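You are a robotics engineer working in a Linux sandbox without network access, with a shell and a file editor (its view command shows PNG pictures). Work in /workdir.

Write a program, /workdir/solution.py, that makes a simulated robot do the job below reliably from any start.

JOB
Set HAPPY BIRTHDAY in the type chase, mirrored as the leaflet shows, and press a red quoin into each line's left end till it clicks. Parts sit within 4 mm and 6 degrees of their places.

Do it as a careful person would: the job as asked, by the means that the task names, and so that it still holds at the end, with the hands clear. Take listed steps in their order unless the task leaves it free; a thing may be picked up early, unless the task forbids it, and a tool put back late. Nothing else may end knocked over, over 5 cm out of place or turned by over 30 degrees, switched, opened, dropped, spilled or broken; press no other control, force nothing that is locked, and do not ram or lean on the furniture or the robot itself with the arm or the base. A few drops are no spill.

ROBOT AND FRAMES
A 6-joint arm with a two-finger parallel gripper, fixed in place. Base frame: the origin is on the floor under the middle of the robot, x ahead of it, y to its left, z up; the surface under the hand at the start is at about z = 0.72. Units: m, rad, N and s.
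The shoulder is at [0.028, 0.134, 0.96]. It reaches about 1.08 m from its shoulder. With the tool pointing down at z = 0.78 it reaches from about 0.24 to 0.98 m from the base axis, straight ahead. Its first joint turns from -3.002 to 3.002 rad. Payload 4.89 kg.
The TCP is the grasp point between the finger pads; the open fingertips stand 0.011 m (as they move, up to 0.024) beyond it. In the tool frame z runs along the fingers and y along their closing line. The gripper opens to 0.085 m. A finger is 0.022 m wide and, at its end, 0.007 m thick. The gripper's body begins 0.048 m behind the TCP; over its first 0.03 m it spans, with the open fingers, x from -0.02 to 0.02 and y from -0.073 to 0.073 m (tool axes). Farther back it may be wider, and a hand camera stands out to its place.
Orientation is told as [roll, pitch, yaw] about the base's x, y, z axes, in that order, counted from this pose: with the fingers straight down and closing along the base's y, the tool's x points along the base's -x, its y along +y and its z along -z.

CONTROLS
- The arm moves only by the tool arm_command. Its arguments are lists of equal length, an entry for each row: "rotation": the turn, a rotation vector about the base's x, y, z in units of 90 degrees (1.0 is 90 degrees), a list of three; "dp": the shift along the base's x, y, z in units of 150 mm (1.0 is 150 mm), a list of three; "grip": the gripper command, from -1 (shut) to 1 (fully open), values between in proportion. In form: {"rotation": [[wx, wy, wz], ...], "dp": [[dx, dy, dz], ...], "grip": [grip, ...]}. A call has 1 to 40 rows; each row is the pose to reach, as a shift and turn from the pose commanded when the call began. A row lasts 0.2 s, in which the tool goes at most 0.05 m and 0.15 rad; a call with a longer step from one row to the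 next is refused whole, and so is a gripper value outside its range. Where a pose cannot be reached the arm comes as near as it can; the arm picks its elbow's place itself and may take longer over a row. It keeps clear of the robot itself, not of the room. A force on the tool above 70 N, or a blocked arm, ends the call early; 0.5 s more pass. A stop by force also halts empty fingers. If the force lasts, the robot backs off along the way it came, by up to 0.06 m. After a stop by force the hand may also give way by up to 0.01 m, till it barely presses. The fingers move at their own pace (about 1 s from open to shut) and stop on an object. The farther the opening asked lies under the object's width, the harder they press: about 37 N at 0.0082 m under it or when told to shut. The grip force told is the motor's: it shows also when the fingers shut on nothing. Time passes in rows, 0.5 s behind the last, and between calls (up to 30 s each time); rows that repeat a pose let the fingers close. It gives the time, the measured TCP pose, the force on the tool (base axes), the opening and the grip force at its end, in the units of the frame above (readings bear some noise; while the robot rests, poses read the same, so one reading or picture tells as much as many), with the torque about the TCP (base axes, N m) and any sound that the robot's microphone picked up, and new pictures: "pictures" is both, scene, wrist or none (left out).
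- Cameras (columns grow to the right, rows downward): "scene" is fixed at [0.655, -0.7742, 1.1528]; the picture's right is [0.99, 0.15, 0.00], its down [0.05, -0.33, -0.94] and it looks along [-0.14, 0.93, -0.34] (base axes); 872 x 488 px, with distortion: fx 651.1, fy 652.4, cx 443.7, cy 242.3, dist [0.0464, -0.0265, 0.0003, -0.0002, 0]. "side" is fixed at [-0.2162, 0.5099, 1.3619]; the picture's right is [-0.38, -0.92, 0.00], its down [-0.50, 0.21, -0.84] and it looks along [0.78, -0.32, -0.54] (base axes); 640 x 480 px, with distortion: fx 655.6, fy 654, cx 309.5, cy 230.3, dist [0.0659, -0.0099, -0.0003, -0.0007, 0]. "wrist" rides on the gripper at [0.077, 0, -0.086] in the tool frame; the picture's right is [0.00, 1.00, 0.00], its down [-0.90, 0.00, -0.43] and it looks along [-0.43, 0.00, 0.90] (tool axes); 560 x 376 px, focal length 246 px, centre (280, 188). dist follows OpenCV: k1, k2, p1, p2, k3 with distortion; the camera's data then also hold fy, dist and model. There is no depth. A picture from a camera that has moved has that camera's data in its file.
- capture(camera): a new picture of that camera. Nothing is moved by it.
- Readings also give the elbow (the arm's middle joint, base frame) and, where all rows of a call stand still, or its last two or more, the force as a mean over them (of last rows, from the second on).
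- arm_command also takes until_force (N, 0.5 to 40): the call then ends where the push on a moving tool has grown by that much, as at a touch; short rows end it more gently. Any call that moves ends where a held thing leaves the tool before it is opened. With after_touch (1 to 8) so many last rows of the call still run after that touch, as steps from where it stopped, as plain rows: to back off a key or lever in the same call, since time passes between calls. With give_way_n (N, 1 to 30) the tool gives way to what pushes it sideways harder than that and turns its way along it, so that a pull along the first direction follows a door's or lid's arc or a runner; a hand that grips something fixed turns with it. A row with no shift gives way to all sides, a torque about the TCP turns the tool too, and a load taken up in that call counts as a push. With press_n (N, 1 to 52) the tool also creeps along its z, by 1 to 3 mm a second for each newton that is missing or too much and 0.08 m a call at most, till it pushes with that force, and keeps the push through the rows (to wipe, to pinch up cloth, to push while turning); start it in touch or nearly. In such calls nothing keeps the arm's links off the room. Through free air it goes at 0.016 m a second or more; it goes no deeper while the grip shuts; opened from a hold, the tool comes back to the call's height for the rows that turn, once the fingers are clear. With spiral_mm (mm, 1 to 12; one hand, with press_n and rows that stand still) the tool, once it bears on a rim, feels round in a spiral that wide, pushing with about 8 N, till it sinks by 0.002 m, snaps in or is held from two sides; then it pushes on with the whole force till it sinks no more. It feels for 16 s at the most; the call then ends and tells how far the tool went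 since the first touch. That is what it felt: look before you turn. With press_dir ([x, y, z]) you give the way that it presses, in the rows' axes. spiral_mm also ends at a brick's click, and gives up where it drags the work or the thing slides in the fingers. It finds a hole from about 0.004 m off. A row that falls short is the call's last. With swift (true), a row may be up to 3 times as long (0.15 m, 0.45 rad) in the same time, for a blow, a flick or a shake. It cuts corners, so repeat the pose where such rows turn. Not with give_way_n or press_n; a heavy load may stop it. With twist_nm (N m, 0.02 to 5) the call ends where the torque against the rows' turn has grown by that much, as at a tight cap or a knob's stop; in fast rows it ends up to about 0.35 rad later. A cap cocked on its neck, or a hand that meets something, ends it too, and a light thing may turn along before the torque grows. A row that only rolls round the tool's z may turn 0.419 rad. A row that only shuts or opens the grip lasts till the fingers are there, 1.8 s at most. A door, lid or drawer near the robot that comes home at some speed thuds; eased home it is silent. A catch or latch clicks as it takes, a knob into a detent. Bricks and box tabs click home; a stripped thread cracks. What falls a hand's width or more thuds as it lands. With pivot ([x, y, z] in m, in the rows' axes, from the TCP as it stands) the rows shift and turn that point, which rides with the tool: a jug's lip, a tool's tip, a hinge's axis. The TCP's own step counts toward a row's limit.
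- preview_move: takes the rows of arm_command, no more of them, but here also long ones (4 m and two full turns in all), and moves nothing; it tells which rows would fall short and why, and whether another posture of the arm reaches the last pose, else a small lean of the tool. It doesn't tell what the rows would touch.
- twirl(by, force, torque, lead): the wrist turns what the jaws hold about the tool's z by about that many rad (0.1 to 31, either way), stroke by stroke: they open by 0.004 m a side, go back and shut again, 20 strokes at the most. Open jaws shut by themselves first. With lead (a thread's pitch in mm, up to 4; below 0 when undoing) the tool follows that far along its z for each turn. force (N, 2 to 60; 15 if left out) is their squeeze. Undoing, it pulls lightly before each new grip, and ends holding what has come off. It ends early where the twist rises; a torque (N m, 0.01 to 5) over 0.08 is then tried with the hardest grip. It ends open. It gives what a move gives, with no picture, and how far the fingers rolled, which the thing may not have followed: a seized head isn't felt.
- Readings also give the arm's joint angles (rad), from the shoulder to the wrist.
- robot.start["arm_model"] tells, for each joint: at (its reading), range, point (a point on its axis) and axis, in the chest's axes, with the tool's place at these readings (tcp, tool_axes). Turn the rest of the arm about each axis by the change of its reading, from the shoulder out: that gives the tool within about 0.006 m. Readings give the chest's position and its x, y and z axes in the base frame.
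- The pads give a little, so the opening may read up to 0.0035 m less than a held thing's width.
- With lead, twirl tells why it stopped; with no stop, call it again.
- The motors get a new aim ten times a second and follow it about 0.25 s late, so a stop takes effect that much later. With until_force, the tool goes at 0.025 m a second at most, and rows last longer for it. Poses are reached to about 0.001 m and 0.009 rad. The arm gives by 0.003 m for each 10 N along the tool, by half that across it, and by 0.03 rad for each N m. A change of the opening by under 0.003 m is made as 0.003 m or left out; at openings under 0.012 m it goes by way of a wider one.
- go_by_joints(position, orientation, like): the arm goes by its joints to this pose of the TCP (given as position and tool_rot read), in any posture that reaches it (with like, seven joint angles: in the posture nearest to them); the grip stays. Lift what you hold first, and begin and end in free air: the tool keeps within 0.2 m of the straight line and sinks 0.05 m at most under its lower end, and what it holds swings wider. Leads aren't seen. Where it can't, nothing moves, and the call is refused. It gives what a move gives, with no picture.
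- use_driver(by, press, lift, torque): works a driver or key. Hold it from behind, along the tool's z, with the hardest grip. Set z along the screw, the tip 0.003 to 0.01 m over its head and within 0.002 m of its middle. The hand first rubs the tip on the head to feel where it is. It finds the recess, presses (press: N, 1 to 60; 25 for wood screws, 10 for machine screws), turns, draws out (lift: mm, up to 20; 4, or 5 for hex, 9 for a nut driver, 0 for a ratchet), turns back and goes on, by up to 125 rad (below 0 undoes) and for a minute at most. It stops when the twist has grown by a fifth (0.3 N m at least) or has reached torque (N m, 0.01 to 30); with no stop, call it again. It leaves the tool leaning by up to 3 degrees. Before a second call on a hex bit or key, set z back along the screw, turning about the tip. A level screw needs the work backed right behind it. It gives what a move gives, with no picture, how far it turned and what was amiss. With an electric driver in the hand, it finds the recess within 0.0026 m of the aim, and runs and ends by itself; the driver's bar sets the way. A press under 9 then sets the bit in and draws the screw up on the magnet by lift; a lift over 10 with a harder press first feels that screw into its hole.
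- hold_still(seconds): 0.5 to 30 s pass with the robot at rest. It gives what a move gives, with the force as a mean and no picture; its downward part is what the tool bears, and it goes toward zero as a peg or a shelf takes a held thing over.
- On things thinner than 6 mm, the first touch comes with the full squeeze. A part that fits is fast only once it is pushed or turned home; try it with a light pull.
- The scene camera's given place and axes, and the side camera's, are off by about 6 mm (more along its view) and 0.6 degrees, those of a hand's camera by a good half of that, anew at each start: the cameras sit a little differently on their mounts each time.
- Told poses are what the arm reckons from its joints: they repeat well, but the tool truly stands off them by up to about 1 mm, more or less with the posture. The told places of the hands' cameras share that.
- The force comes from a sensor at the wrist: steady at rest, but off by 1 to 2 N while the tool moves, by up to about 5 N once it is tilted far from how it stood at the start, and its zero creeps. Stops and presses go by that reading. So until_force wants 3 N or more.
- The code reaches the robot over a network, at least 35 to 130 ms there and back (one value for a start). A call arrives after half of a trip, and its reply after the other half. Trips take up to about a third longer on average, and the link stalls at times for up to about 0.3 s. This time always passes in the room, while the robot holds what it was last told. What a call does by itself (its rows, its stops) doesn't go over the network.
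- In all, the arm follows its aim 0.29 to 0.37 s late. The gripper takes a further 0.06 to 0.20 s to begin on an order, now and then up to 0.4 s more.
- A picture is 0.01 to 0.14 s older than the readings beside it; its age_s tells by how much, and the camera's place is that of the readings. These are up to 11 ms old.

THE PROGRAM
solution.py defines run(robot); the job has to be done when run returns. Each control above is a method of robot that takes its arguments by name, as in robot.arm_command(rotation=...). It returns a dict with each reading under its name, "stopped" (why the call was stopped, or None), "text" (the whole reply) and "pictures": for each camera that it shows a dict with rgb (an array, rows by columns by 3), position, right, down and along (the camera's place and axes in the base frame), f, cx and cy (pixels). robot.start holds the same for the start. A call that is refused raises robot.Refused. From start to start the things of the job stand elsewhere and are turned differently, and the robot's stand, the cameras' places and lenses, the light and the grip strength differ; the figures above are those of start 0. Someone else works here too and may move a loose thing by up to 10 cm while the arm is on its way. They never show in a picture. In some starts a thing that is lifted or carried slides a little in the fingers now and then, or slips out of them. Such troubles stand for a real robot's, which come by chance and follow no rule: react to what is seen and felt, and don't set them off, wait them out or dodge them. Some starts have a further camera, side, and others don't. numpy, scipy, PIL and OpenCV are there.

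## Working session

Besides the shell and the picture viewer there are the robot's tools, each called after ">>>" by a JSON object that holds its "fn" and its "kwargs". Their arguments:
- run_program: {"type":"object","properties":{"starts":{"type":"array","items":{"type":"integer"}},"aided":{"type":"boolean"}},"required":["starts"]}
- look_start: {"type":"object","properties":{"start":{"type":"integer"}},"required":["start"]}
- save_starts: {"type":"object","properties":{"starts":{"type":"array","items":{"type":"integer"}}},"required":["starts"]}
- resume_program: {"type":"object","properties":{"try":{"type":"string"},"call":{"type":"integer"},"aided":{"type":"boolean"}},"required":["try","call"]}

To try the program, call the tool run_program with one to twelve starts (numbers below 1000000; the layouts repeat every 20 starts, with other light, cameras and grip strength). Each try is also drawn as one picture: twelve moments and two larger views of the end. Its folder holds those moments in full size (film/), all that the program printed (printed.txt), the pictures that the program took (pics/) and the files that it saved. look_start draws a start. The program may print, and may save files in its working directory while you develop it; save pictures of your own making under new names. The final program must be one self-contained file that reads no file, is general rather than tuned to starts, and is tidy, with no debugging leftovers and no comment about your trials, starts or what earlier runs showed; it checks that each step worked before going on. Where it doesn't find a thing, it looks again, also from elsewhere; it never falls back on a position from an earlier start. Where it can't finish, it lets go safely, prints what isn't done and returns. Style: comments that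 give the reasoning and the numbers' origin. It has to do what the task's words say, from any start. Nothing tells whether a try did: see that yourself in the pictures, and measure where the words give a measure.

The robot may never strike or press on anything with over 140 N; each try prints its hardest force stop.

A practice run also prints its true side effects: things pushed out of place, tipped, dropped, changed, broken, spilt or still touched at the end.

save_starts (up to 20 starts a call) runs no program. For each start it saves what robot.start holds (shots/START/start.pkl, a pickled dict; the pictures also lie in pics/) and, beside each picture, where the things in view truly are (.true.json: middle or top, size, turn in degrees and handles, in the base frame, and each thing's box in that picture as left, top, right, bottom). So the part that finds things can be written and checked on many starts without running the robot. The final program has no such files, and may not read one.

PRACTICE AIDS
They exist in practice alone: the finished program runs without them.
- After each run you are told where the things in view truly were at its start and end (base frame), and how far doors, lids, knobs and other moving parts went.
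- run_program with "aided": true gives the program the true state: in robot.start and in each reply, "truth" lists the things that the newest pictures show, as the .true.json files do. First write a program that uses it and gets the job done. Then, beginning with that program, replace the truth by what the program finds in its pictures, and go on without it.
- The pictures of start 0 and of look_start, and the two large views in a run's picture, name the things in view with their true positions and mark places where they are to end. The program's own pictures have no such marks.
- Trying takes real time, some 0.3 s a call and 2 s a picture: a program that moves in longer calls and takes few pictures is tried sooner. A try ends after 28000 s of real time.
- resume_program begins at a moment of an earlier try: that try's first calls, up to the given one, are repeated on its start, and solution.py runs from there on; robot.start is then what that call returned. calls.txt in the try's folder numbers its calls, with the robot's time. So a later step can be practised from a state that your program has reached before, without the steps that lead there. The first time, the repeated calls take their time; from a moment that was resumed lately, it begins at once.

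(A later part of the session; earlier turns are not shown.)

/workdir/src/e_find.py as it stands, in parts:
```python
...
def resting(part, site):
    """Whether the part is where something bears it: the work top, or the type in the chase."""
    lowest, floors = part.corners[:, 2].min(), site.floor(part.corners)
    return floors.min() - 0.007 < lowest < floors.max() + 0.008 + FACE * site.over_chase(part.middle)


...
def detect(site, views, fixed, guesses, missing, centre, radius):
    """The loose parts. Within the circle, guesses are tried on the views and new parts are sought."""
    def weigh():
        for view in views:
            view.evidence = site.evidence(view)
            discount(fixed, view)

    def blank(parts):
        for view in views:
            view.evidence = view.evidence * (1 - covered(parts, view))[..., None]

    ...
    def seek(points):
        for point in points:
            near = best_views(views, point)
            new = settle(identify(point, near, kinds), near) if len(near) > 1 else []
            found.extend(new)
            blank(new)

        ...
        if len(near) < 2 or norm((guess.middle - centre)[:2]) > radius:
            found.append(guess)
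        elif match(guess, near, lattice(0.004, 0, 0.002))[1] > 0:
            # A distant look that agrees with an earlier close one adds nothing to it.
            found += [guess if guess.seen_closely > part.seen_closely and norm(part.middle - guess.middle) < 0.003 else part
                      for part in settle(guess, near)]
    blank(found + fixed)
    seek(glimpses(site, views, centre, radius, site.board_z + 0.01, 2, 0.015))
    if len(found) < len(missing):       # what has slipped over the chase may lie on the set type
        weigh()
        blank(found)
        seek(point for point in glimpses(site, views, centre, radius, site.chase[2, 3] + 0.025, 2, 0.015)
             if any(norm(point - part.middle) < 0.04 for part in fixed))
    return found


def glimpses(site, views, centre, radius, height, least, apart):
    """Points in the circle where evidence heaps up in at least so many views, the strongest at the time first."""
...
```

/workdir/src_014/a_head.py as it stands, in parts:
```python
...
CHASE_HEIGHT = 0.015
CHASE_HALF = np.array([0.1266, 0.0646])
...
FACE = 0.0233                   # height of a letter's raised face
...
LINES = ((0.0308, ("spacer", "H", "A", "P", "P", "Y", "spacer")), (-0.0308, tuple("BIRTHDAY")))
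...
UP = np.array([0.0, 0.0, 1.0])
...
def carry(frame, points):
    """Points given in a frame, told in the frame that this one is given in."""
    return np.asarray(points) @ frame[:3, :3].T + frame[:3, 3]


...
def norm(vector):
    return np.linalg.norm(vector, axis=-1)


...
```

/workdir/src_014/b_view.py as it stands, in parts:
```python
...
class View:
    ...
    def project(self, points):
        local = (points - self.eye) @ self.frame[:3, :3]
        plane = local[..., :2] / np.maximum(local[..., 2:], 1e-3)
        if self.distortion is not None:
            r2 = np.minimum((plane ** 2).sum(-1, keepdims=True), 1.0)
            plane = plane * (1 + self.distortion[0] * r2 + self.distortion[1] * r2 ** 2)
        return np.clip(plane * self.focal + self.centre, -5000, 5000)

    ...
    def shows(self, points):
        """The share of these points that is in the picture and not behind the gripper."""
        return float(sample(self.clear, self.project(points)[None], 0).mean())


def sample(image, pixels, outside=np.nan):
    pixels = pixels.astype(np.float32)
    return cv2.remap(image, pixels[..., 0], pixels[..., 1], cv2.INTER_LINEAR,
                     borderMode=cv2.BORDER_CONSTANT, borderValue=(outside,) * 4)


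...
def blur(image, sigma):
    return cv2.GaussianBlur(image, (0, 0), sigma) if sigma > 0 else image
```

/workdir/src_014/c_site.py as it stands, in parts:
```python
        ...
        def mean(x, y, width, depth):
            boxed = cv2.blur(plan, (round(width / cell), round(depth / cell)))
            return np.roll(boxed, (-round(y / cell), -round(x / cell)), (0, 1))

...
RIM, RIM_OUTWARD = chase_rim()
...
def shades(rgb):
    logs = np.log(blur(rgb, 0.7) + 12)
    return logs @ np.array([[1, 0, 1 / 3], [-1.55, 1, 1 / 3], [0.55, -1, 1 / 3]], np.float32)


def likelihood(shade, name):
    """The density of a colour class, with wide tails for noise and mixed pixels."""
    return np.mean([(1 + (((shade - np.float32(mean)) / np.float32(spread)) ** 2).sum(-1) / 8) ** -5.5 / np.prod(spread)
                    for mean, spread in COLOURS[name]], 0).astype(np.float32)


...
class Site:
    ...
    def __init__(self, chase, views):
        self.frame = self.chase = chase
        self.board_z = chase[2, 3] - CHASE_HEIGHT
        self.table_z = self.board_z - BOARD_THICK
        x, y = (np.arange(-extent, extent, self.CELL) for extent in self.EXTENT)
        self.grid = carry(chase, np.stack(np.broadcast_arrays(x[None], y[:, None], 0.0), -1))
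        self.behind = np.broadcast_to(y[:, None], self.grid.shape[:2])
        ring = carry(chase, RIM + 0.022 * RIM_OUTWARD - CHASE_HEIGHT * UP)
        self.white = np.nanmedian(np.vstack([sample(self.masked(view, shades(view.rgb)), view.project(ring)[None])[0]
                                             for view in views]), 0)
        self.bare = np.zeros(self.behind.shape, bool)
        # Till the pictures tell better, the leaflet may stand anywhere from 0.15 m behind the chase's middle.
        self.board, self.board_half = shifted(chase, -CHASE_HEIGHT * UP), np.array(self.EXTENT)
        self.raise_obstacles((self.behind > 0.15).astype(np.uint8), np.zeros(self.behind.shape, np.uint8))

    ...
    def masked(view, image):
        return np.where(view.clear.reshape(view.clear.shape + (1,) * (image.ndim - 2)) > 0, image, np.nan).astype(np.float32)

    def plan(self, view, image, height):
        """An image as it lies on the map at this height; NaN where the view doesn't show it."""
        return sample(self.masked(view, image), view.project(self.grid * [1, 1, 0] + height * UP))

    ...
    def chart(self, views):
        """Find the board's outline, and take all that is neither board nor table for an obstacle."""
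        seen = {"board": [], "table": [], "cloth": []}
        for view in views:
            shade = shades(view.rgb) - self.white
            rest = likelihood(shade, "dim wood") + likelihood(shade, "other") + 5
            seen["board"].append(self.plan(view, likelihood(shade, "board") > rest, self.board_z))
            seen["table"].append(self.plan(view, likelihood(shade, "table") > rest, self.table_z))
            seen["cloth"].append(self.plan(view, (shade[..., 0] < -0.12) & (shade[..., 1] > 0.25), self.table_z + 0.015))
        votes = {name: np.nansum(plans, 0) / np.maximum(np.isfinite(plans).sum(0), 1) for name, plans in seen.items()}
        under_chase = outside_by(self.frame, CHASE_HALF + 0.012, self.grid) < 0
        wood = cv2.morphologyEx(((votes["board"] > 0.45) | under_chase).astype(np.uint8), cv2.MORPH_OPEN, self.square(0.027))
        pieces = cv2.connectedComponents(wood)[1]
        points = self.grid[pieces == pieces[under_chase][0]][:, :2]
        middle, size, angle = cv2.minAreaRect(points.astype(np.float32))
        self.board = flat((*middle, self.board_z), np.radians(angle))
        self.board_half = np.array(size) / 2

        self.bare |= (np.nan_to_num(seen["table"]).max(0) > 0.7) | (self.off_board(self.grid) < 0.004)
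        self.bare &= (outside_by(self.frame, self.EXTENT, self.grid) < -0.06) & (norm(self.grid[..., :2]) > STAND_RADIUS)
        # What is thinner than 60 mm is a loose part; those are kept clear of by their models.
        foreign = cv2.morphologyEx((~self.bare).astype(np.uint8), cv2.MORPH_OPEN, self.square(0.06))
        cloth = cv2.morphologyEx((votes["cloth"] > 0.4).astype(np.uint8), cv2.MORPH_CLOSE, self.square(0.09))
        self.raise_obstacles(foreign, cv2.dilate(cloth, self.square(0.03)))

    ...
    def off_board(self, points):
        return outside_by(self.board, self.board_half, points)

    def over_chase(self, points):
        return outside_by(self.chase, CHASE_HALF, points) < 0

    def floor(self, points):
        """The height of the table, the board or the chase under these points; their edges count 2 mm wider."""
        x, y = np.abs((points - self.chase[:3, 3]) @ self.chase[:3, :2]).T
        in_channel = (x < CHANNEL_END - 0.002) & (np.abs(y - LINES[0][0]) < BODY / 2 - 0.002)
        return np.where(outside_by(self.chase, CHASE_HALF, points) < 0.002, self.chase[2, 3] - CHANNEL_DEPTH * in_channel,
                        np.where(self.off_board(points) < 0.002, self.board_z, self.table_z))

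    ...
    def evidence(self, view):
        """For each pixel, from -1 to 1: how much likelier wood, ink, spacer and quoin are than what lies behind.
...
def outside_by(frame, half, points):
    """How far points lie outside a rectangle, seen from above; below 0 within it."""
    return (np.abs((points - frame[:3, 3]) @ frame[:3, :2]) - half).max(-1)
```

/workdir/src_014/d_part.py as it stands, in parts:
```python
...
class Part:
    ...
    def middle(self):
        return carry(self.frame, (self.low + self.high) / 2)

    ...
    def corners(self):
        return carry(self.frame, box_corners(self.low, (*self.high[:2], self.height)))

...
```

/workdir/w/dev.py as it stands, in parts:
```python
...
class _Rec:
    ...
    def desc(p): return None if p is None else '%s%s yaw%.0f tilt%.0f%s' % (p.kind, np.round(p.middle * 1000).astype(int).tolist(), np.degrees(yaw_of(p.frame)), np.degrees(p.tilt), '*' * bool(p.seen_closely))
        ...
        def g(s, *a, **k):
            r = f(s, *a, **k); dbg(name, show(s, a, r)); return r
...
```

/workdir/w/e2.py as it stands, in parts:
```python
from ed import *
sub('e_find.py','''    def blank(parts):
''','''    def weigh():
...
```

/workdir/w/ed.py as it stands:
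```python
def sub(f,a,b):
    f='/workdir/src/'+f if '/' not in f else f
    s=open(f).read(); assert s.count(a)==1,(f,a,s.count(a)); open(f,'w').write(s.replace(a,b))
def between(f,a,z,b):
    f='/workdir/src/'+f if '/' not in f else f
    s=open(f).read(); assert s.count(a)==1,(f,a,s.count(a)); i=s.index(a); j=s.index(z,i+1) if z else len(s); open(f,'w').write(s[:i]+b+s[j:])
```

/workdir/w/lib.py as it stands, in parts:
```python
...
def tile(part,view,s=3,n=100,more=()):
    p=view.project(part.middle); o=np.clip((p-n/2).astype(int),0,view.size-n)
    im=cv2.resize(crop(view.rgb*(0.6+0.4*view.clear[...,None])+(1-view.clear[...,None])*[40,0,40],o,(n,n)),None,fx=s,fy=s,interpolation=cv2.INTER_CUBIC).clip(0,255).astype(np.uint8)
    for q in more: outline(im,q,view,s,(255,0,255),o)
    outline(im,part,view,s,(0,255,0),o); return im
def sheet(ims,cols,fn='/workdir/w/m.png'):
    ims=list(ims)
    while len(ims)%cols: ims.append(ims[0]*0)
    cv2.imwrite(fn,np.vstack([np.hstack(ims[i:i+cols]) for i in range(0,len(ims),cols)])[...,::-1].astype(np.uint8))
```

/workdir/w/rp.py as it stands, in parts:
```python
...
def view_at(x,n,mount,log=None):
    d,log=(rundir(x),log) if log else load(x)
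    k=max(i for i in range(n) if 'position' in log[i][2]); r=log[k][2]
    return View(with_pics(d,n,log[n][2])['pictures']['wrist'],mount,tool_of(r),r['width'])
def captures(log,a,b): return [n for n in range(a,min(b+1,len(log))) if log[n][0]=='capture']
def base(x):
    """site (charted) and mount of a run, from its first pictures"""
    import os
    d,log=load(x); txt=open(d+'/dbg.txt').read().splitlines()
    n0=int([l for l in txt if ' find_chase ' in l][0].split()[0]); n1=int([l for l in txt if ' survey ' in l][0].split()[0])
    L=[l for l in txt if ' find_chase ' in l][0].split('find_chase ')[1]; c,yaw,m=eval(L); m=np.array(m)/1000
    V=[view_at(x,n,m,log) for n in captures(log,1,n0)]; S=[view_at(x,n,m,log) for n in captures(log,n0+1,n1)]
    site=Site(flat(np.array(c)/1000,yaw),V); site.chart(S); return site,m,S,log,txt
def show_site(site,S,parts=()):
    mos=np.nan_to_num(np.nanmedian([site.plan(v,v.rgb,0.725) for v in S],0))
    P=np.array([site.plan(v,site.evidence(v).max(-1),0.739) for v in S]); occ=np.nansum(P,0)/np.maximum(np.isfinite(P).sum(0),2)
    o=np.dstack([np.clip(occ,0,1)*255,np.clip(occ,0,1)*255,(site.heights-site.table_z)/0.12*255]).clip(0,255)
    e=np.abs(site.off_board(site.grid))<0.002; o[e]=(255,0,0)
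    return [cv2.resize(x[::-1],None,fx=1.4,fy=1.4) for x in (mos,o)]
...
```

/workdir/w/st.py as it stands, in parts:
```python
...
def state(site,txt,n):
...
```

```bash
cd /workdir; for f in runs/016_start*/dbg.txt; do echo $f $(grep -c slipped $f) $(grep -c " survey " $f) $(tail -1 $f | cut -c1-60); done; ls -la --time-style=full-iso runs/016_start*/film.png | awk '{print $7,$9}'; cut -c1-420 w/replay14.txt | head -60
```

```text
runs/016_start301/dbg.txt 5 5 849 1432s real 5417 cpu 2017
runs/016_start302/dbg.txt 4 4 502 845s real 5401 cpu 2546
runs/016_start305/dbg.txt 11 4 1735 1521s real 3960 cpu 344
runs/016_start307/dbg.txt 9 4 1170 1456s real 3617 cpu 400
runs/016_start308/dbg.txt 8 4 1169 1306s real 3319 cpu 328
runs/016_start309/dbg.txt 13 5 1954 2257s real 5401 cpu 554
runs/016_start313/dbg.txt 9 5 1142 1450s real 3483 cpu 349
runs/016_start316/dbg.txt 10 3 1495 1489s real 3751 cpu 365
runs/016_start318/dbg.txt 11 3 1407 1591s real 3643 cpu 315
runs/016_start319/dbg.txt 7 2 1013 1279s real 3444 cpu 403
00:00:00.000000000 runs/016_start301/film.png
00:00:00.000000000 runs/016_start302/film.png
00:00:00.000000000 runs/016_start305/film.png
00:00:00.000000000 runs/016_start307/film.png
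00:00:00.000000000 runs/016_start308/film.png
00:00:00.000000000 runs/016_start309/film.png
00:00:00.000000000 runs/016_start313/film.png
00:00:00.000000000 runs/016_start316/film.png
00:00:00.000000000 runs/016_start318/film.png
00:00:00.000000000 runs/016_start319/film.png
752 866s PRINT HAPPY BIRTHDAY is set and both quoins have clicked.
014_start261 35 35 753 869s real 573 cpu 197
600 756s PRINT HAPPY BIRTHDAY is set and both quoins have clicked.
014_start260 25 25 601 759s real 847 cpu 233
572 659s PRINT HAPPY BIRTHDAY is set and both quoins have clicked.
014_start266 25 25 573 663s real 624 cpu 100
583 775s PRINT HAPPY BIRTHDAY is set and both quoins have clicked.
014_start264 27 27 584 779s real 952 cpu 147
293 316s PRINT Not done: diverged at 294: arm_command vs capture. Still to be set: spacer, B, I, R, T, H, D, A, Y, quoin, quoin.
Traceback (most recent call last):
  File "<string>", line 43, in run
  File "src", line 1661, in run
  File "src", line 1651, in withdraw
  File "src", line 1031, in move
  File "<string>", line 16, in f
  File "/workdir/w/rp.py", line 22, in f
    if s.log[s.n][0]!=name: raise End('diverged at %d: %s vs %s'%(s.n,name,s.log[s.n][0]))
                            ^^^^^^^^^^^^^^^^^^^^^^^^^^^^^^^^^^^^^^^^^^^^^^^^^^^^^^^^^^^^^^
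rp.End: diverged at 295: arm_command vs preview_move
014_start269 33 9 293 316s real 478 cpu 99
  OLD survey (17, ['spacer[71, 684, 733] yaw108 tilt21', 'Y[99, 306, 730] yaw65 tilt0', 'spacer[274, 642, 738] yaw78 tilt0', 'H[591, 252, 730] yaw83 tilt0', 'R[664, 362, 730] yaw-87 tilt0', 'B[605, 302, 730] yaw-93 tilt0', 'Y[53, 445, 721] yaw172 tilt63', 'A[256, 386, 738] yaw-58 tilt27', 'quoin[616, 617, 739] yaw-180 tilt0', 'quoin[180, 617, 739] yaw179 tilt0', 'P[130, 539, 739] yaw164 tilt0', 'D[194, 666, 739] yaw8
  NEW survey (17, ['spacer[72, 683, 734] yaw-163 tilt24', 'Y[99, 306, 730] yaw65 tilt0', 'spacer[274, 642, 738] yaw78 tilt0', 'H[591, 252, 730] yaw83 tilt0', 'R[664, 362, 730] yaw-87 tilt0', 'B[605, 302, 730] yaw-93 tilt0', 'I[56, 444, 727] yaw180 tilt64', 'A[256, 386, 738] yaw-58 tilt27', 'quoin[616, 617, 739] yaw-180 tilt0', 'quoin[180, 617, 739] yaw179 tilt0', 'P[130, 539, 739] yaw164 tilt0', 'D[194, 666, 739] yaw
  OLD look_again ('spacer[71, 684, 733] yaw108 tilt21', 'spacer[71, 682, 735] yaw108 tilt22*')
  NEW PRINT spacer: the arm stopped short (None)
  OLD PRINT spacer: moving it to a free spot first
  NEW PRINT Not done: diverged at 294: arm_command vs capture. Still to be set: spacer, B, I, R, T, H, D, A, Y, quoin, quoin.
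577 644s PRINT HAPPY BIRTHDAY is set and both quoins have clicked.
014_start268 19 19 578 648s real 558 cpu 114
162 210s PRINT Not done: diverged at 163: arm_command vs capture. Still to be set: P, Y, spacer, B, I, R, T, H, D, A, Y, quoin, quoin.
Traceback (most recent call last):
  File "<string>", line 43, in run
  File "src", line 1661, in run
  File "src", line 1651, in withdraw
  File "src", line 1031, in move
  File "<string>", line 16, in f
  File "/workdir/w/rp.py", line 22, in f
    if s.log[s.n][0]!=name: raise End('diverged at %d: %s vs %s'%(s.n,name,s.log[s.n][0]))
                            ^^^^^^^^^^^^^^^^^^^^^^^^^^^^^^^^^^^^^^^^^^^^^^^^^^^^^^^^^^^^^^
rp.End: diverged at 164: arm_command vs preview_move
014_start271 31 7 162 210s real 252 cpu 88
  OLD survey (17, ['B[542, 513, 732] yaw111 tilt90', 'spacer[725, 238, 738] yaw50 tilt0', 'spacer[392, 482, 738] yaw146 tilt0', 'A[388, 185, 729] yaw-44 tilt0', 'H[645, -75, 729] yaw51 tilt0', 'R[562, -67, 729] yaw-175 tilt0', 'B[713, 4, 738] yaw-130 tilt0', 'quoin[774, 183, 738] yaw24 tilt0', 'D[336, 445, 738] yaw-68 tilt0', 'quoin[476, 421, 738] yaw110 tilt0', 'H[787, 34, 738] yaw135 tilt0', 'A[847, 94, 738] yaw-45
  NEW survey (17, ['P[542, 514, 732] yaw30 tilt90', 'spacer[725, 238, 738] yaw50 tilt0', 'spacer[392, 482, 738] yaw146 tilt0', 'A[388, 185, 729] yaw-44 tilt0', 'H[645, -75, 729] yaw51 tilt0', 'R[562, -67, 729] yaw-175 tilt0', 'B[713, 4, 738] yaw-130 tilt0', 'quoin[774, 183, 738] yaw24 tilt0', 'D[336, 445, 738] yaw-68 tilt0', 'quoin[476, 421, 738] yaw110 tilt0', 'H[787, 34, 738] yaw135 tilt0', 'A[847, 94, 738] yaw-45 
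  OLD look_again ('B[542, 513, 732] yaw111 tilt90', 'Y[542, 513, 733] yaw91 tilt90*')
  NEW PRINT P: the arm stopped short (None)
  OLD PRINT Y: moving it to a free spot first
  NEW PRINT Not done: diverged at 163: arm_command vs capture. Still to be set: P, Y, spacer, B, I, R, T, H, D, A, Y, quoin, quoin.
603 742s PRINT HAPPY BIRTHDAY is set and both quoins have clicked.
014_start270 28 28 604 746s real 332 cpu 116
315 325s PRINT Not done: diverged at 316: arm_command vs capture. Still to be set: B, I, R, T, H, D, A, Y, quoin, quoin.
Traceback (most recent call last):
  File "<string>", line 43, in run
  File "src", line 1661, in run
  File "src", line 1651, in withdraw
  File "src", line 1031, in move
  File "<string>", line 16, in f
  File "/workdir/w/rp.py", line 22, in f
    if s.log[s.n][0]!=name: raise End('diverged at %d: %s vs %s'%(s.n,name,s.log[s.n][0]))
                            ^^^^^^^^^^^^^^^^^^^^^^^^^^^^^^^^^^^^^^^^^^^^^^^^^^^^^^^^^^^^^^
rp.End: diverged at 317: arm_command vs preview_move
014_start275 24 10 315 325s real 226 cpu 70
```

```bash
cd /workdir && for s in 301 302; do echo == $s; grep -v "track_chase\| slide \| seat " runs/016_start$s/dbg.txt | grep "^[0-9]" | tail -32 | cut -c1-150; done
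```

```text
== 301
638 1144s pick (True, 'P[243, 563, 741] yaw-92 tilt90*', [-13.7, 0.0, 28.0], 35.9)
645 1155s put_down P[327, 436, 730] yaw165 tilt0
652 1160s inspect (12, 13)
652 1160s look_again ('P[327, 436, 730] yaw165 tilt0', 'P[328, 435, 730] yaw166 tilt0*')
659 1169s pick (True, 'P[328, 435, 730] yaw166 tilt0', [-0.4, 0.0, 35.1], 35.9)
672 1187s leave ('P', [-0.3, -0.5], np.float64(-0.4))
678 1193s inspect (11, 12)
678 1193s look_again ('Y[134, 534, 739] yaw-73 tilt0', 'Y[134, 534, 739] yaw-73 tilt0*')
685 1203s pick (True, 'Y[134, 534, 739] yaw-73 tilt0', [0.0, 0.0, 35.1], 35.9)
697 1218s leave ('Y', [-0.4, -0.1], np.float64(0.3))
703 1222s inspect (10, 11)
703 1222s look_again ('spacer[167, 657, 738] yaw121 tilt0', 'spacer[167, 657, 738] yaw121 tilt0*')
710 1233s pick (True, 'spacer[167, 657, 738] yaw-59 tilt0', [0.0, 0.0, 35.1], 35.9)
722 1248s leave ('spacer', [-0.6, -0.1], np.float64(0.1))
728 1254s inspect (9, 10)
728 1254s look_again ('B[637, 348, 730] yaw-36 tilt0*', 'B[636, 348, 730] yaw-36 tilt0*')
735 1264s pick (True, 'B[636, 348, 730] yaw-36 tilt0', [0.0, 0.0, 35.1], 35.9)
747 1278s leave ('B', [-0.4, -0.3], np.float64(-0.2))
753 1283s inspect (8, 9)
753 1283s look_again ('I[144, 391, 730] yaw127 tilt0', 'I[144, 391, 730] yaw127 tilt0*')
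760 1292s pick (True, 'I[144, 391, 730] yaw-53 tilt0', [-6.0, 0.0, 35.1], 35.9)
772 1308s leave ('I', [-0.4, -0.2], np.float64(0.7))
778 1311s inspect (7, 8)
778 1311s look_again ('R[621, 443, 730] yaw9 tilt0', 'R[620, 443, 730] yaw9 tilt0*')
785 1320s pick (True, 'R[620, 443, 730] yaw9 tilt0', [0.0, 0.0, 35.1], 35.9)
789 1325s PRINT R: the part slipped out of the fingers
803 1339s inspect (6, 8)
848 1432s inspect (6, 8)
849 1432s Traceback (most recent call last):
849 1432s PRINT Not done: dev budget. Still to be set: R, T, H, D, A, Y, quoin, quoin.
849 1432s Traceback (most recent call last):
849 1432s real 5417 cpu 2017
== 302
223 342s inspect (16, 16)
223 342s look_again ('H[494, 635, 739] yaw-0 tilt0', 'H[494, 635, 739] yaw-0 tilt0*')
230 380s pick (True, 'H[494, 635, 739] yaw-0 tilt0', [0.0, 0.0, 35.1], 36.0)
243 396s leave ('H', [-0.8, -0.1], np.float64(-0.3))
249 401s inspect (15, 15)
249 401s look_again ('A[150, 609, 739] yaw74 tilt0', 'A[150, 609, 739] yaw74 tilt0*')
256 420s pick (True, 'A[150, 609, 739] yaw74 tilt0', [0.0, 0.0, 35.1], 36.0)
260 426s PRINT A: the part slipped out of the fingers
298 444s inspect (14, 15)
337 502s survey (15, ['Y[62, 411, 730] yaw-35 tilt0', 'R[639, 413, 730] yaw159 tilt0', 'spacer[81, 630, 738] yaw180 tilt0', 'B[525, 453, 730] yaw177 t
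343 536s inspect (15, 15)
343 536s look_again ('A[157, 611, 739] yaw74 tilt0', 'A[157, 611, 739] yaw74 tilt0*')
350 552s pick (True, 'A[157, 611, 739] yaw74 tilt0', [0.0, 0.0, 35.1], 36.0)
362 568s leave ('A', [1.0, -0.2], np.float64(0.4))
368 573s inspect (14, 14)
368 573s look_again ('P[649, 630, 739] yaw0 tilt0*', 'P[650, 630, 739] yaw0 tilt0*')
375 611s pick (True, 'P[650, 630, 739] yaw0 tilt0', [-0.4, 0.0, 35.1], 36.0)
379 616s PRINT P: the part slipped out of the fingers
409 634s inspect (13, 14)
449 693s survey (14, ['Y[62, 410, 730] yaw-35 tilt0', 'R[639, 413, 730] yaw158 tilt0', 'spacer[81, 630, 738] yaw180 tilt0', 'B[525, 453, 730] yaw177 t
455 729s inspect (14, 14)
455 729s look_again ('P[624, 631, 739] yaw3 tilt0', 'P[624, 631, 739] yaw4 tilt0*')
462 767s pick (True, 'P[624, 631, 739] yaw4 tilt0', [-0.4, 0.0, 35.1], 36.0)
474 782s leave ('P', [-0.4, 0.1], np.float64(-0.0))
480 787s inspect (13, 13)
480 787s look_again ('P[-26, 691, 739] yaw-170 tilt0', 'P[-25, 690, 739] yaw-170 tilt0*')
487 825s pick (True, 'P[-25, 690, 739] yaw-170 tilt0', [-0.4, 0.0, 35.1], 36.0)
500 843s leave ('P', [-0.9, -0.0], np.float64(0.3))
502 845s Traceback (most recent call last):
502 845s PRINT Not done: dev budget. Still to be set: Y, spacer, B, I, R, T, H, D, A, Y, quoin, quoin.
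502 845s Traceback (most recent call last):
502 845s real 5401 cpu 2546
```

```bash
cd /workdir/w && cat > p2.py <<'E'
from st import *
ims=[]
for x,a,b in (('016_start302',363,368),('016_start301',773,778)):
    site,m,S,log,txt=base(x); print(site.white,site.board[:3,3],site.board_half)
    V=[view_at(x,n,m,log) for n in captures(log,a,b)]
    for v in V[:1]:
        e=site.evidence(v); ims+=[v.rgb,(np.clip(e[...,:3],0,1)*255)]
    ims+=[cv2.resize(i,(560,376)) for i in show_site(site,S)[1:]]
sheet(ims,3)
E
python p2.py
```

```text
[0.03  0.258 5.338] [0.332 0.629 0.729] [0.14  0.357]
[-0.033  0.195  5.121] [0.434 0.629 0.729] [0.14  0.359]
```

View /workdir/w/m.png

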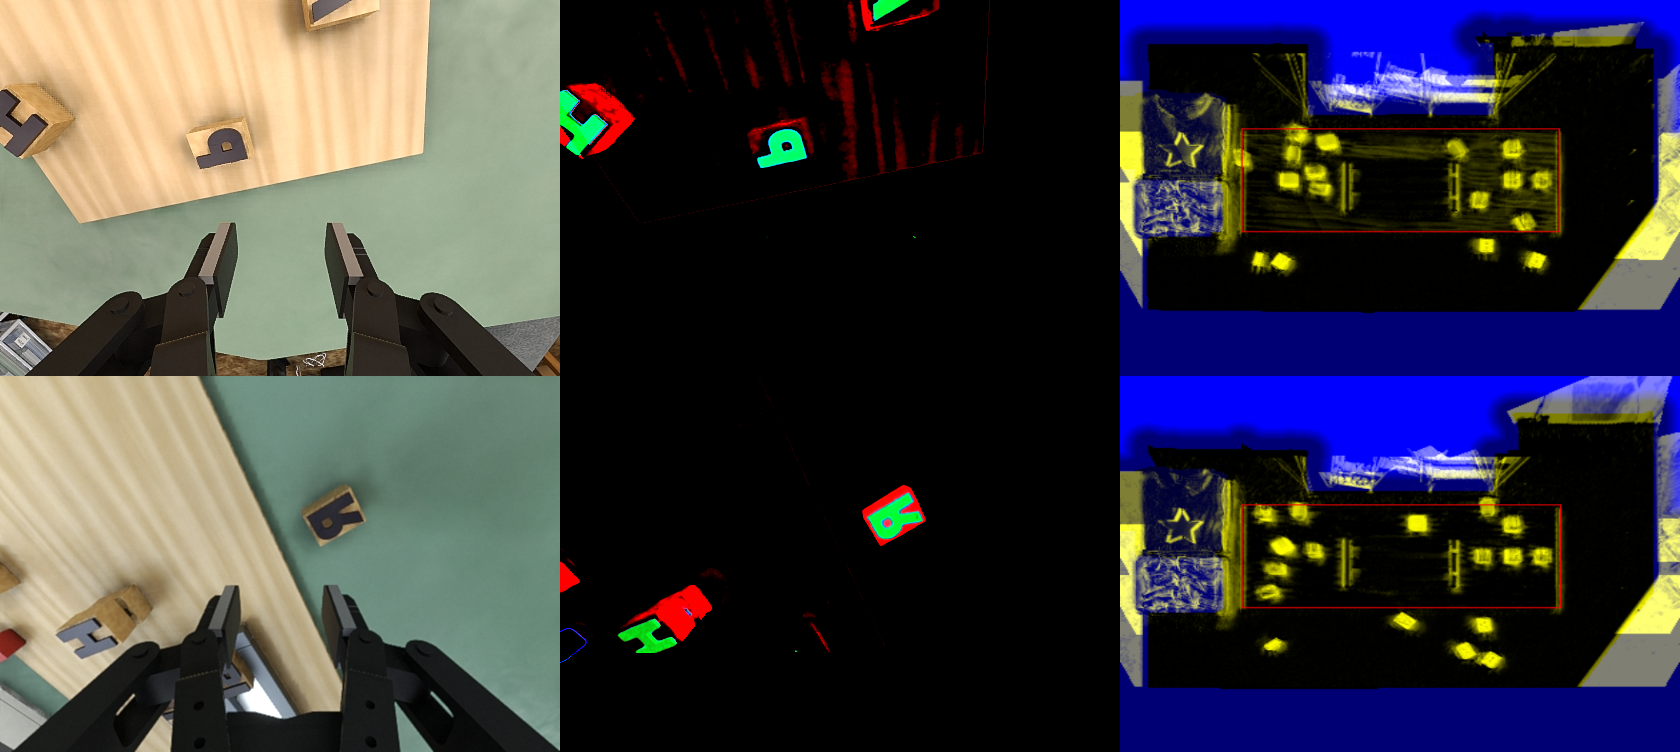

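```bash
cd /workdir/w && cat > p3.py <<'E'
from st import *
x='016_start302'
site,m,S,log,txt=base(x); ims=[]
V=[view_at(x,n,m,log) for n in captures(log,363,368)+captures(log,171,176)]+S[:2]
for v in V:
    e=site.evidence(v); ims+=[cv2.resize(i,None,fx=0.7,fy=0.7) for i in (v.rgb,(np.clip(e[...,:3],0,1)*255))]
    P=site.plan(v,e[...,0],site.board_z); on=(site.off_board(site.grid)<-0.006)&(outside_by(site.chase,CHASE_HALF,site.grid)>0.004)&np.isfinite(P)
    sh=site.plan(v,shades(v.rgb)-site.white,site.board_z)[on]; rgb=site.plan(v,v.rgb,site.board_z)[on]
    print(np.percentile(P[on],[25,50,70,80,90]),np.median(sh,0),np.median(rgb,0),(rgb[:,0]>252).mean())
sheet(ims,4)
E
python p3.py
```

```text
[-0.074 -0.074 -0.074  0.     0.156] [-0.004  0.003  0.015] [249.148 205.75  154.234] 0.4168896818316979
[-0.074  0.187  0.418  0.476  0.519] [-0.036 -0.013  0.075] [254.333 221.336 170.214] 0.7046376811594203
[-0.074 -0.043  0.25   0.429  0.52 ] [-0.011  0.01   0.023] [251.199 207.838 155.   ] 0.4860813704496788
[-0.074  0.005  0.307  0.43   0.502] [-0.017 -0.007  0.052] [253.817 214.55  163.053] 0.5813040062843676
[-0.074 -0.074 -0.074 -0.074  0.001] [ 0.005  0.    -0.061] [229.5   189.281 142.25 ] 0.027337682510096304
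[-0.074 -0.074 -0.074  0.     0.086] [ 0.    -0.009  0.006] [244.188 202.951 153.98 ] 0.3440058213571039
```

View /workdir/w/m.png

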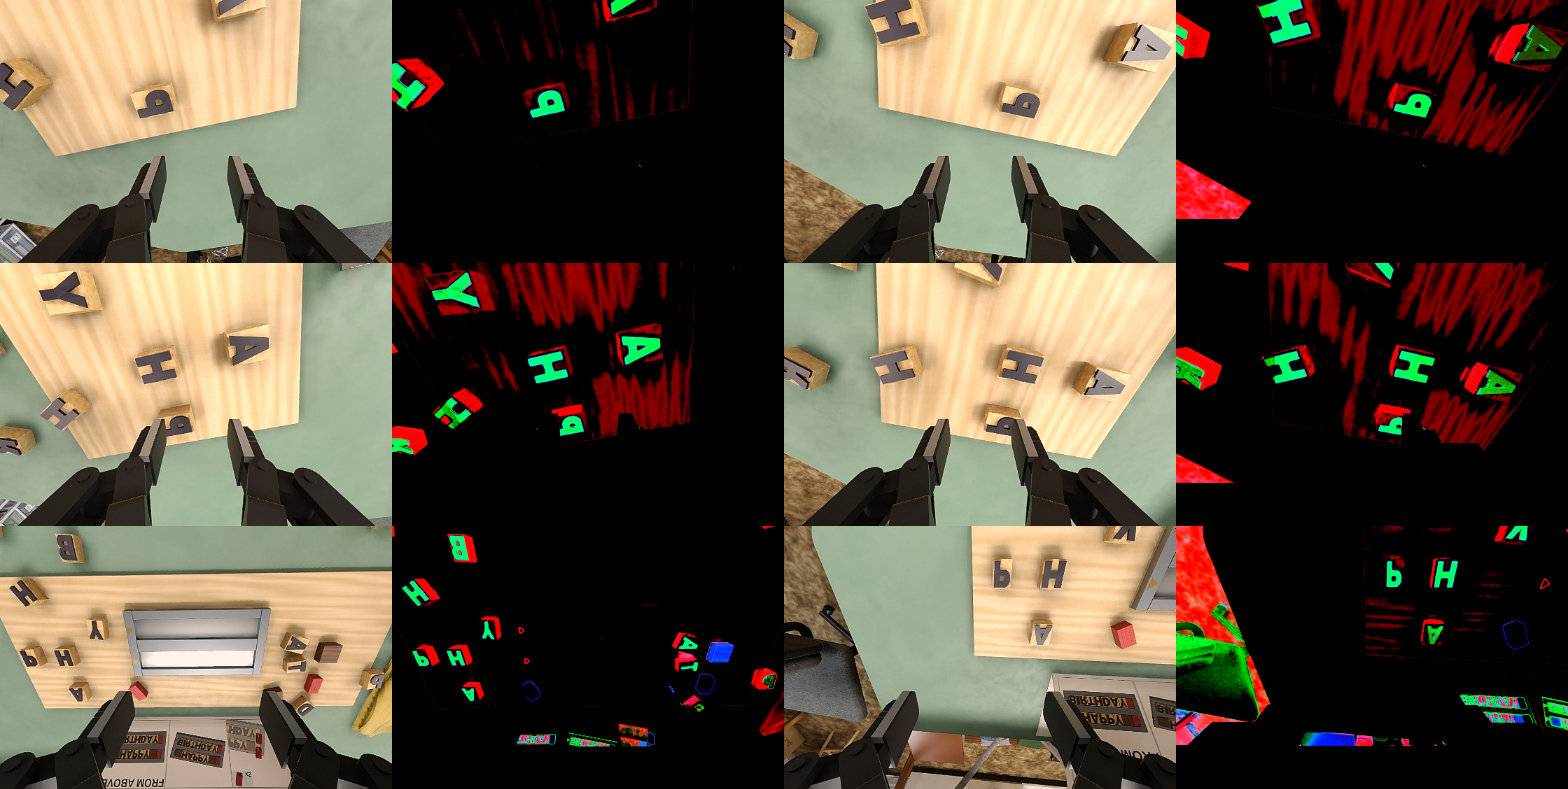

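```bash
cd /workdir/w && cat > e4.py <<'E'
from ed import *
sub('c_site.py','''def likelihood(shade, name):''','''def clipped(rgb):
    """Where the light is too bright for the camera. On wood it is red that runs over first."""
    return blur(rgb[..., 0], 0.7) > 245


def likelihood(shade, name):''')
between('c_site.py','''        ring = carry(chase, RIM + 0.022''','''        self.bare = np.zeros''','''        ring = carry(chase, RIM + 0.022 * RIM_OUTWARD - CHASE_HEIGHT * UP)
        tones = np.vstack([sample(self.masked(view, np.dstack([shades(view.rgb), clipped(view.rgb)])), view.project(ring)[None])[0]
                           for view in views])
        sound = tones[:, 3] == 0
        self.white = np.nanmedian(tones[sound] if sound.sum() > 20 else tones, 0)[:3]       # the board's colour
''')
sub('c_site.py','''    def plan(self, view, image, height):''','''    def shade(self, view):
        """The picture's colours, counted from the board's. Clipped red is taken to be at least as red as that."""
        shade = shades(view.rgb) - self.white
        shade[..., 0] = np.where(clipped(view.rgb), np.maximum(shade[..., 0], 0), shade[..., 0])
        return shade

    def plan(self, view, image, height):''')
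sub('c_site.py','''            shade = shades(view.rgb) - self.white
            rest''','''            shade = self.shade(view)
            rest''')
sub('c_site.py','''        shade = shades(view.rgb) - self.white
        board, board_core''','''        shade = self.shade(view)
        board, board_core''')
sub('e_find.py','''    """Whether the part is where something bears it: the work top, or the type in the chase."""
    lowest, floors = part.corners[:, 2].min(), site.floor(part.corners)
    return floors.min() - 0.007 < lowest < floors.max() + 0.008 + FACE * site.over_chase(part.middle)
''','''    """Whether the part is where something may bear it: the work top, or another part."""
    lowest, floors = part.corners[:, 2].min(), site.floor(part.corners)
    return floors.min() - 0.007 < lowest < floors.max() + FACE + 0.008
''')
between('e_find.py','''    if len(found) < len(missing):       # what''','''    return found''','''    if len(found) < len(missing):       # what has slipped may lie on the set type or on another part
        weigh()
        blank(found)
        seek(glimpses(site, views, centre, radius, site.board_z + 0.036, 2, 0.015))
''')
E
python e4.py; sed -i 's/shades(v.rgb)-site.white/site.shade(v)/' p3.py; python p3.py; python p1.py 2>&1 | head -1; grep -v "track_chase\| slide \| seat " ../runs/016_start301/dbg.txt | sed -n 1,42p | cut -c1-150
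```

```text
[-0.074 -0.074 -0.074 -0.074 -0.051] [ 0.    -0.015  0.07 ] [249.148 205.75  154.234] 0.4168896818316979
[-0.074 -0.074 -0.074 -0.074  0.008] [ 0.    -0.03   0.129] [254.333 221.336 170.214] 0.7046376811594203
[-0.074 -0.074 -0.074 -0.074  0.006] [ 0.    -0.008  0.077] [251.199 207.838 155.   ] 0.4860813704496788
[-0.074 -0.074 -0.074 -0.074  0.013] [ 0.    -0.025  0.107] [253.817 214.55  163.053] 0.5813040062843676
[-0.074 -0.074 -0.074 -0.074  0.   ] [ 0.004 -0.018 -0.007] [229.5   189.281 142.25 ] 0.027337682510096304
[-0.074 -0.074 -0.074 -0.074  0.   ] [ 0.    -0.027  0.061] [244.188 202.951 153.98 ] 0.3440058213571039
['P[649, 630, 739] y0 t0 up[0, 0, 1]', 'H[585, 706, 749] y-1 t149 up[0, 0, -1]'] 14.473140458 14.473300218582153
20 26s find_chase ([432.3, 609.8, 743.9], np.float64(-0.001), [-0.9, 4.6, -5.1, 4.2, 2.9, 4.7])
59 54s survey (17, ['spacer[167, 657, 738] yaw121 tilt0', 'spacer[470, 719, 738] yaw2 tilt0', 'H[580, 373, 730] yaw29 tilt0', 'B[636, 348, 730] yaw-36
65 89s inspect (17, 17)
65 89s look_again ('spacer[470, 719, 738] yaw2 tilt0', 'spacer[471, 719, 738] yaw2 tilt0*')
72 98s pick (True, 'spacer[471, 719, 738] yaw2 tilt0', [0.0, 0.0, 35.1], 35.9)
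76 103s PRINT spacer: the part slipped out of the fingers
89 115s inspect (17, 17)
95 134s inspect (17, 17)
95 134s look_again ('spacer[472, 718, 738] yaw3 tilt0', 'spacer[472, 718, 738] yaw2 tilt0*')
102 142s pick (True, 'spacer[472, 718, 738] yaw2 tilt0', [0.0, 0.0, 35.1], 35.9)
114 155s leave ('spacer', [-0.3, -0.1], np.float64(-0.5))
120 159s inspect (16, 16)
120 159s look_again ('H[683, 629, 739] yaw0 tilt0', 'H[683, 629, 739] yaw-0 tilt0*')
127 169s pick (True, 'H[683, 629, 739] yaw-0 tilt0', [0.0, 0.0, 35.1], 35.9)
131 174s PRINT H: the part slipped out of the fingers
144 186s inspect (15, 16)
183 244s inspect (15, 16)
189 280s inspect (15, 16)
195 313s inspect (15, 16)
201 347s inspect (15, 16)
201 347s survey (15, ['spacer[167, 657, 738] yaw121 tilt0', 'H[579, 373, 730] yaw30 tilt0', 'B[636, 348, 730] yaw-36 tilt0', 'A[442, 454, 730] yaw-129
207 368s inspect (15, 16)
207 368s look_again ('H[579, 373, 730] yaw30 tilt0', 'H[579, 373, 730] yaw30 tilt0*')
214 377s pick (True, 'H[579, 373, 730] yaw30 tilt0', [0.0, 0.0, 35.1], 35.9)
226 392s leave ('H', [0.0, -0.2], np.float64(-0.2))
232 396s inspect (14, 15)
232 396s look_again ('A[442, 454, 730] yaw-129 tilt0', 'A[442, 455, 730] yaw-129 tilt0*')
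238 403s PRINT A: the fingers shut to 24 mm instead of 36
259 415s inspect (14, 15)
304 480s inspect (13, 15)
304 480s inspect (13, 15)
310 513s inspect (13, 15)
316 546s inspect (13, 15)
316 546s survey (13, ['spacer[167, 657, 738] yaw121 tilt0', 'B[637, 348, 730] yaw-36 tilt0*', 'R[621, 443, 730] yaw9 tilt0', 'quoin[205, 752, 739] yaw
322 576s inspect (13, 15)
322 576s look_again ('A[368, 397, 730] yaw-136 tilt0', 'A[368, 398, 730] yaw-137 tilt0*')
329 584s pick (True, 'A[368, 398, 730] yaw-137 tilt0', [0.0, 0.0, 35.1], 35.9)
333 592s PRINT A: the part slipped out of the fingers
346 603s inspect (12, 15)
390 702s inspect (14, 15)
396 707s inspect (14, 15)
402 740s inspect (14, 15)
```

View /workdir/w/m.png

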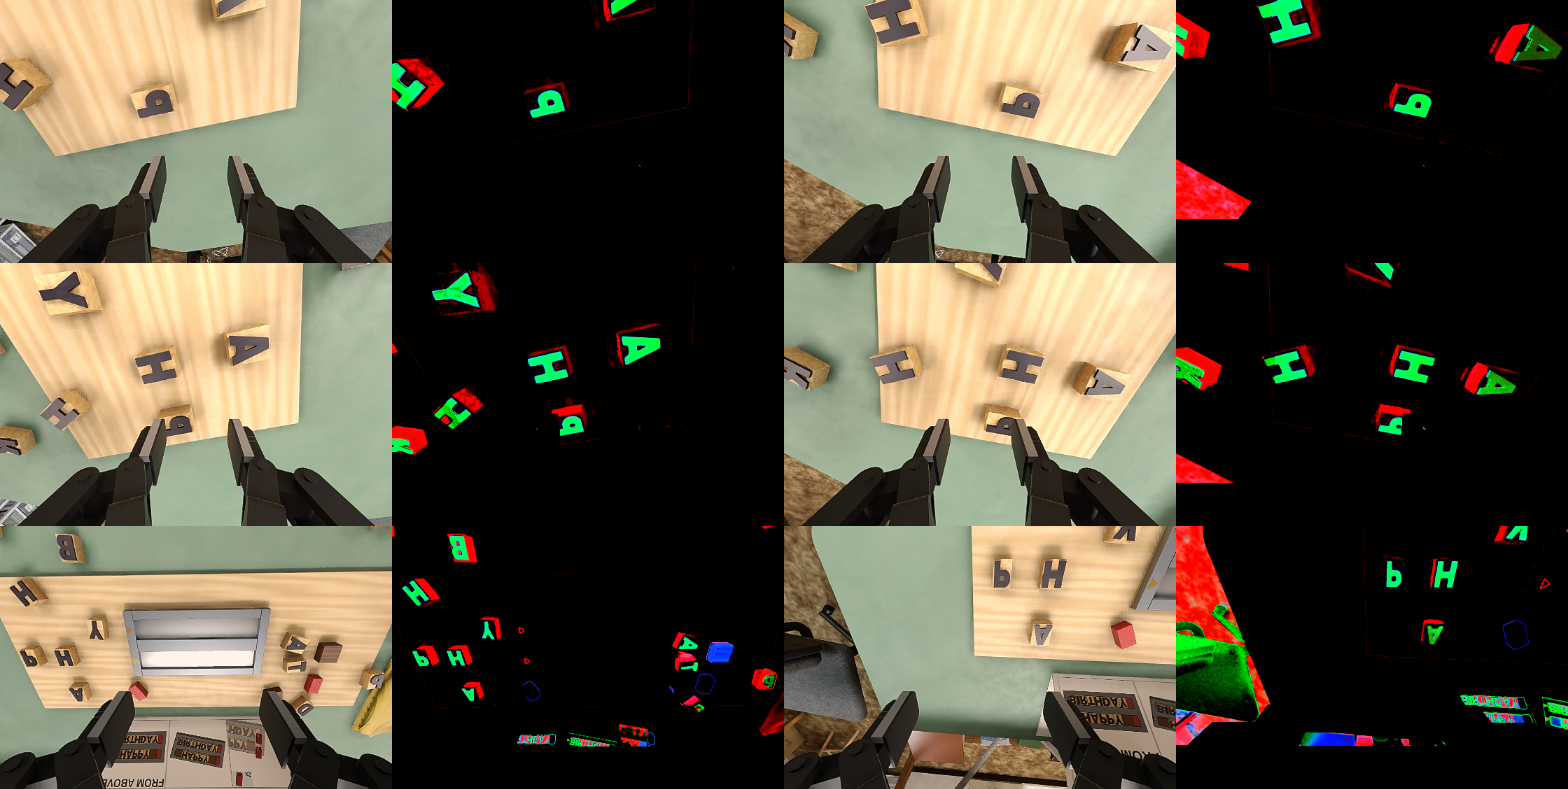

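```bash
cd /workdir/w && cat > p4.py <<'E'
from st import *
x='016_start301'
site,m,S,log,txt=base(x)
G=detect(site,S,[],[],[k for _,ks in LINES for k in ks]+['quoin']*2,site.chase[:3,3],0.7)
G=[g for g in G if norm(g.middle[:2]-(0.47,0.719))>0.01 and norm(g.middle[:2]-(0.683,0.63))>0.01]
fixed,missing=state(site,txt,131); print(len(G),len(missing))
V=[view_at(x,n,m,log) for n in captures(log,132,144)]; t=time.time()
place=np.append(log[131][2]['position'][:2],0.739)
P=detect(site,V,fixed,G,missing,place,0.16); near=[p for p in P if norm(p.middle[:2]-(0.617,0.63))<0.04]; print(len(P),[desc(p) for p in near],time.time()-t)
ims=[tile(near[0],v,4,70,near[1:]) for v in V]
V=[view_at(x,n,m,log) for n in captures(log,145,177)]; t=time.time()
P=detect(site,V,fixed,P,missing,site.chase[:3,3],0.7); near=[p for p in P if norm(p.middle[:2]-(0.617,0.63))<0.04]; print(len(P),[desc(p) for p in near],time.time()-t)
for a,b in ((178,183),(184,189),(190,195),(196,201)):
    V=[view_at(x,n,m,log) for n in captures(log,a,b)]; t=time.time()
    if not V or V[0].shows(near[0].corners)<0.9: continue
    Q=detect(site,V,fixed,P,missing,near[0].middle,0.07); n2=[p for p in Q if norm(p.middle[:2]-(0.617,0.63))<0.04]; print(len(Q),[desc(p) for p in n2],time.time()-t)
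    if n2 and len(ims)<8: ims+=[tile(n2[0],v,2,140,n2[1:]) for v in V]
sheet(ims,4)
E
python p4.py; grep " survey " ../runs/016_start301/dbg.txt | sed 's/ tilt0//g; s/yaw//g' | cut -c1-600
```

```text
15 16
15 ['D[612, 631, 750] y-175 t116 up[-1, 0, 0]'] 51.777010440826416
15 ['H[619, 632, 762] y1 t1 up[0, 0, 1]'] 88.77965950965881
15 ['H[619, 632, 762] y0 t0 up[0, 0, 1]'] 34.22131681442261
15 ['H[619, 632, 762] y0 t1 up[0, 0, 1]'] 22.452144622802734
59 54s survey (17, ['spacer[167, 657, 738] 121', 'spacer[470, 719, 738] 2', 'H[580, 373, 730] 29', 'B[636, 348, 730] -36', 'A[442, 454, 730] -128', 'R[621, 443, 730] 9', 'quoin[205, 752, 739] 178', 'H[683, 629, 739] 0', 'quoin[628, 761, 739] 3', 'I[144, 391, 730] 127', 'D[153, 595, 739] -89', 'P[127, 747, 739] 179', 'P[749, 629, 739] -0', 'A[683, 714, 739] 0', 'T[238, 644, 739] -177', 'Y[135, 534, 739] -74', 'Y[617, 630, 739] 0'])
201 347s survey (15, ['spacer[167, 657, 738] 121', 'H[579, 373, 730] 30', 'B[636, 348, 730] -36', 'A[442, 454, 730] -129', 'R[621, 444, 730] 9', 'quoin[205, 752, 739] 179', 'quoin[628, 761, 739] 3', 'I[144, 391, 730] 127', 'D[153, 595, 739] -89', 'P[128, 747, 739] 179', 'P[749, 629, 739] 0*', 'A[683, 715, 739] -0', 'T[238, 644, 739] -177', 'Y[135, 534, 739] -73', 'P[613, 633, 743] 5 tilt46*'])
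316 546s survey (13, ['spacer[167, 657, 738] 121', 'B[637, 348, 730] -36*', 'R[621, 443, 730] 9', 'quoin[205, 752, 739] 179', 'quoin[628, 761, 739] 2', 'I[145, 391, 730] 127', 'D[153, 595, 739] -89', 'P[127, 747, 739] 178', 'P[749, 629, 739] 0*', 'A[683, 715, 739] -0', 'T[238, 644, 739] -177', 'Y[135, 534, 739] -73', 'A[368, 397, 730] -136'])
402 740s survey (14, ['spacer[168, 657, 738] 121', 'B[637, 348, 730] -36*', 'R[621, 444, 730] 9', 'quoin[206, 752, 739] 179', 'quoin[628, 761, 739] 3', 'I[144, 391, 730] 127', 'D[154, 595, 739] -89', 'P[128, 747, 739] 178', 'P[749, 629, 739] 0*', 'A[683, 714, 739] -0', 'T[239, 644, 739] -177', 'Y[135, 534, 739] -73', 'A[403, 428, 730] -126', 'I[616, 629, 736] 5 tilt32*'])
551 1019s survey (12, ['spacer[167, 657, 738] 121', 'B[637, 348, 730] -36*', 'R[621, 443, 730] 9', 'quoin[205, 752, 739] 179', 'quoin[628, 761, 739] 3', 'I[144, 391, 730] 127', 'D[153, 595, 739] -89', 'P[749, 629, 739] 0*', 'A[683, 714, 739] -0', 'T[238, 644, 739] -177', 'Y[134, 534, 739] -73', 'B[91, 752, 742] -15 tilt180'])
```

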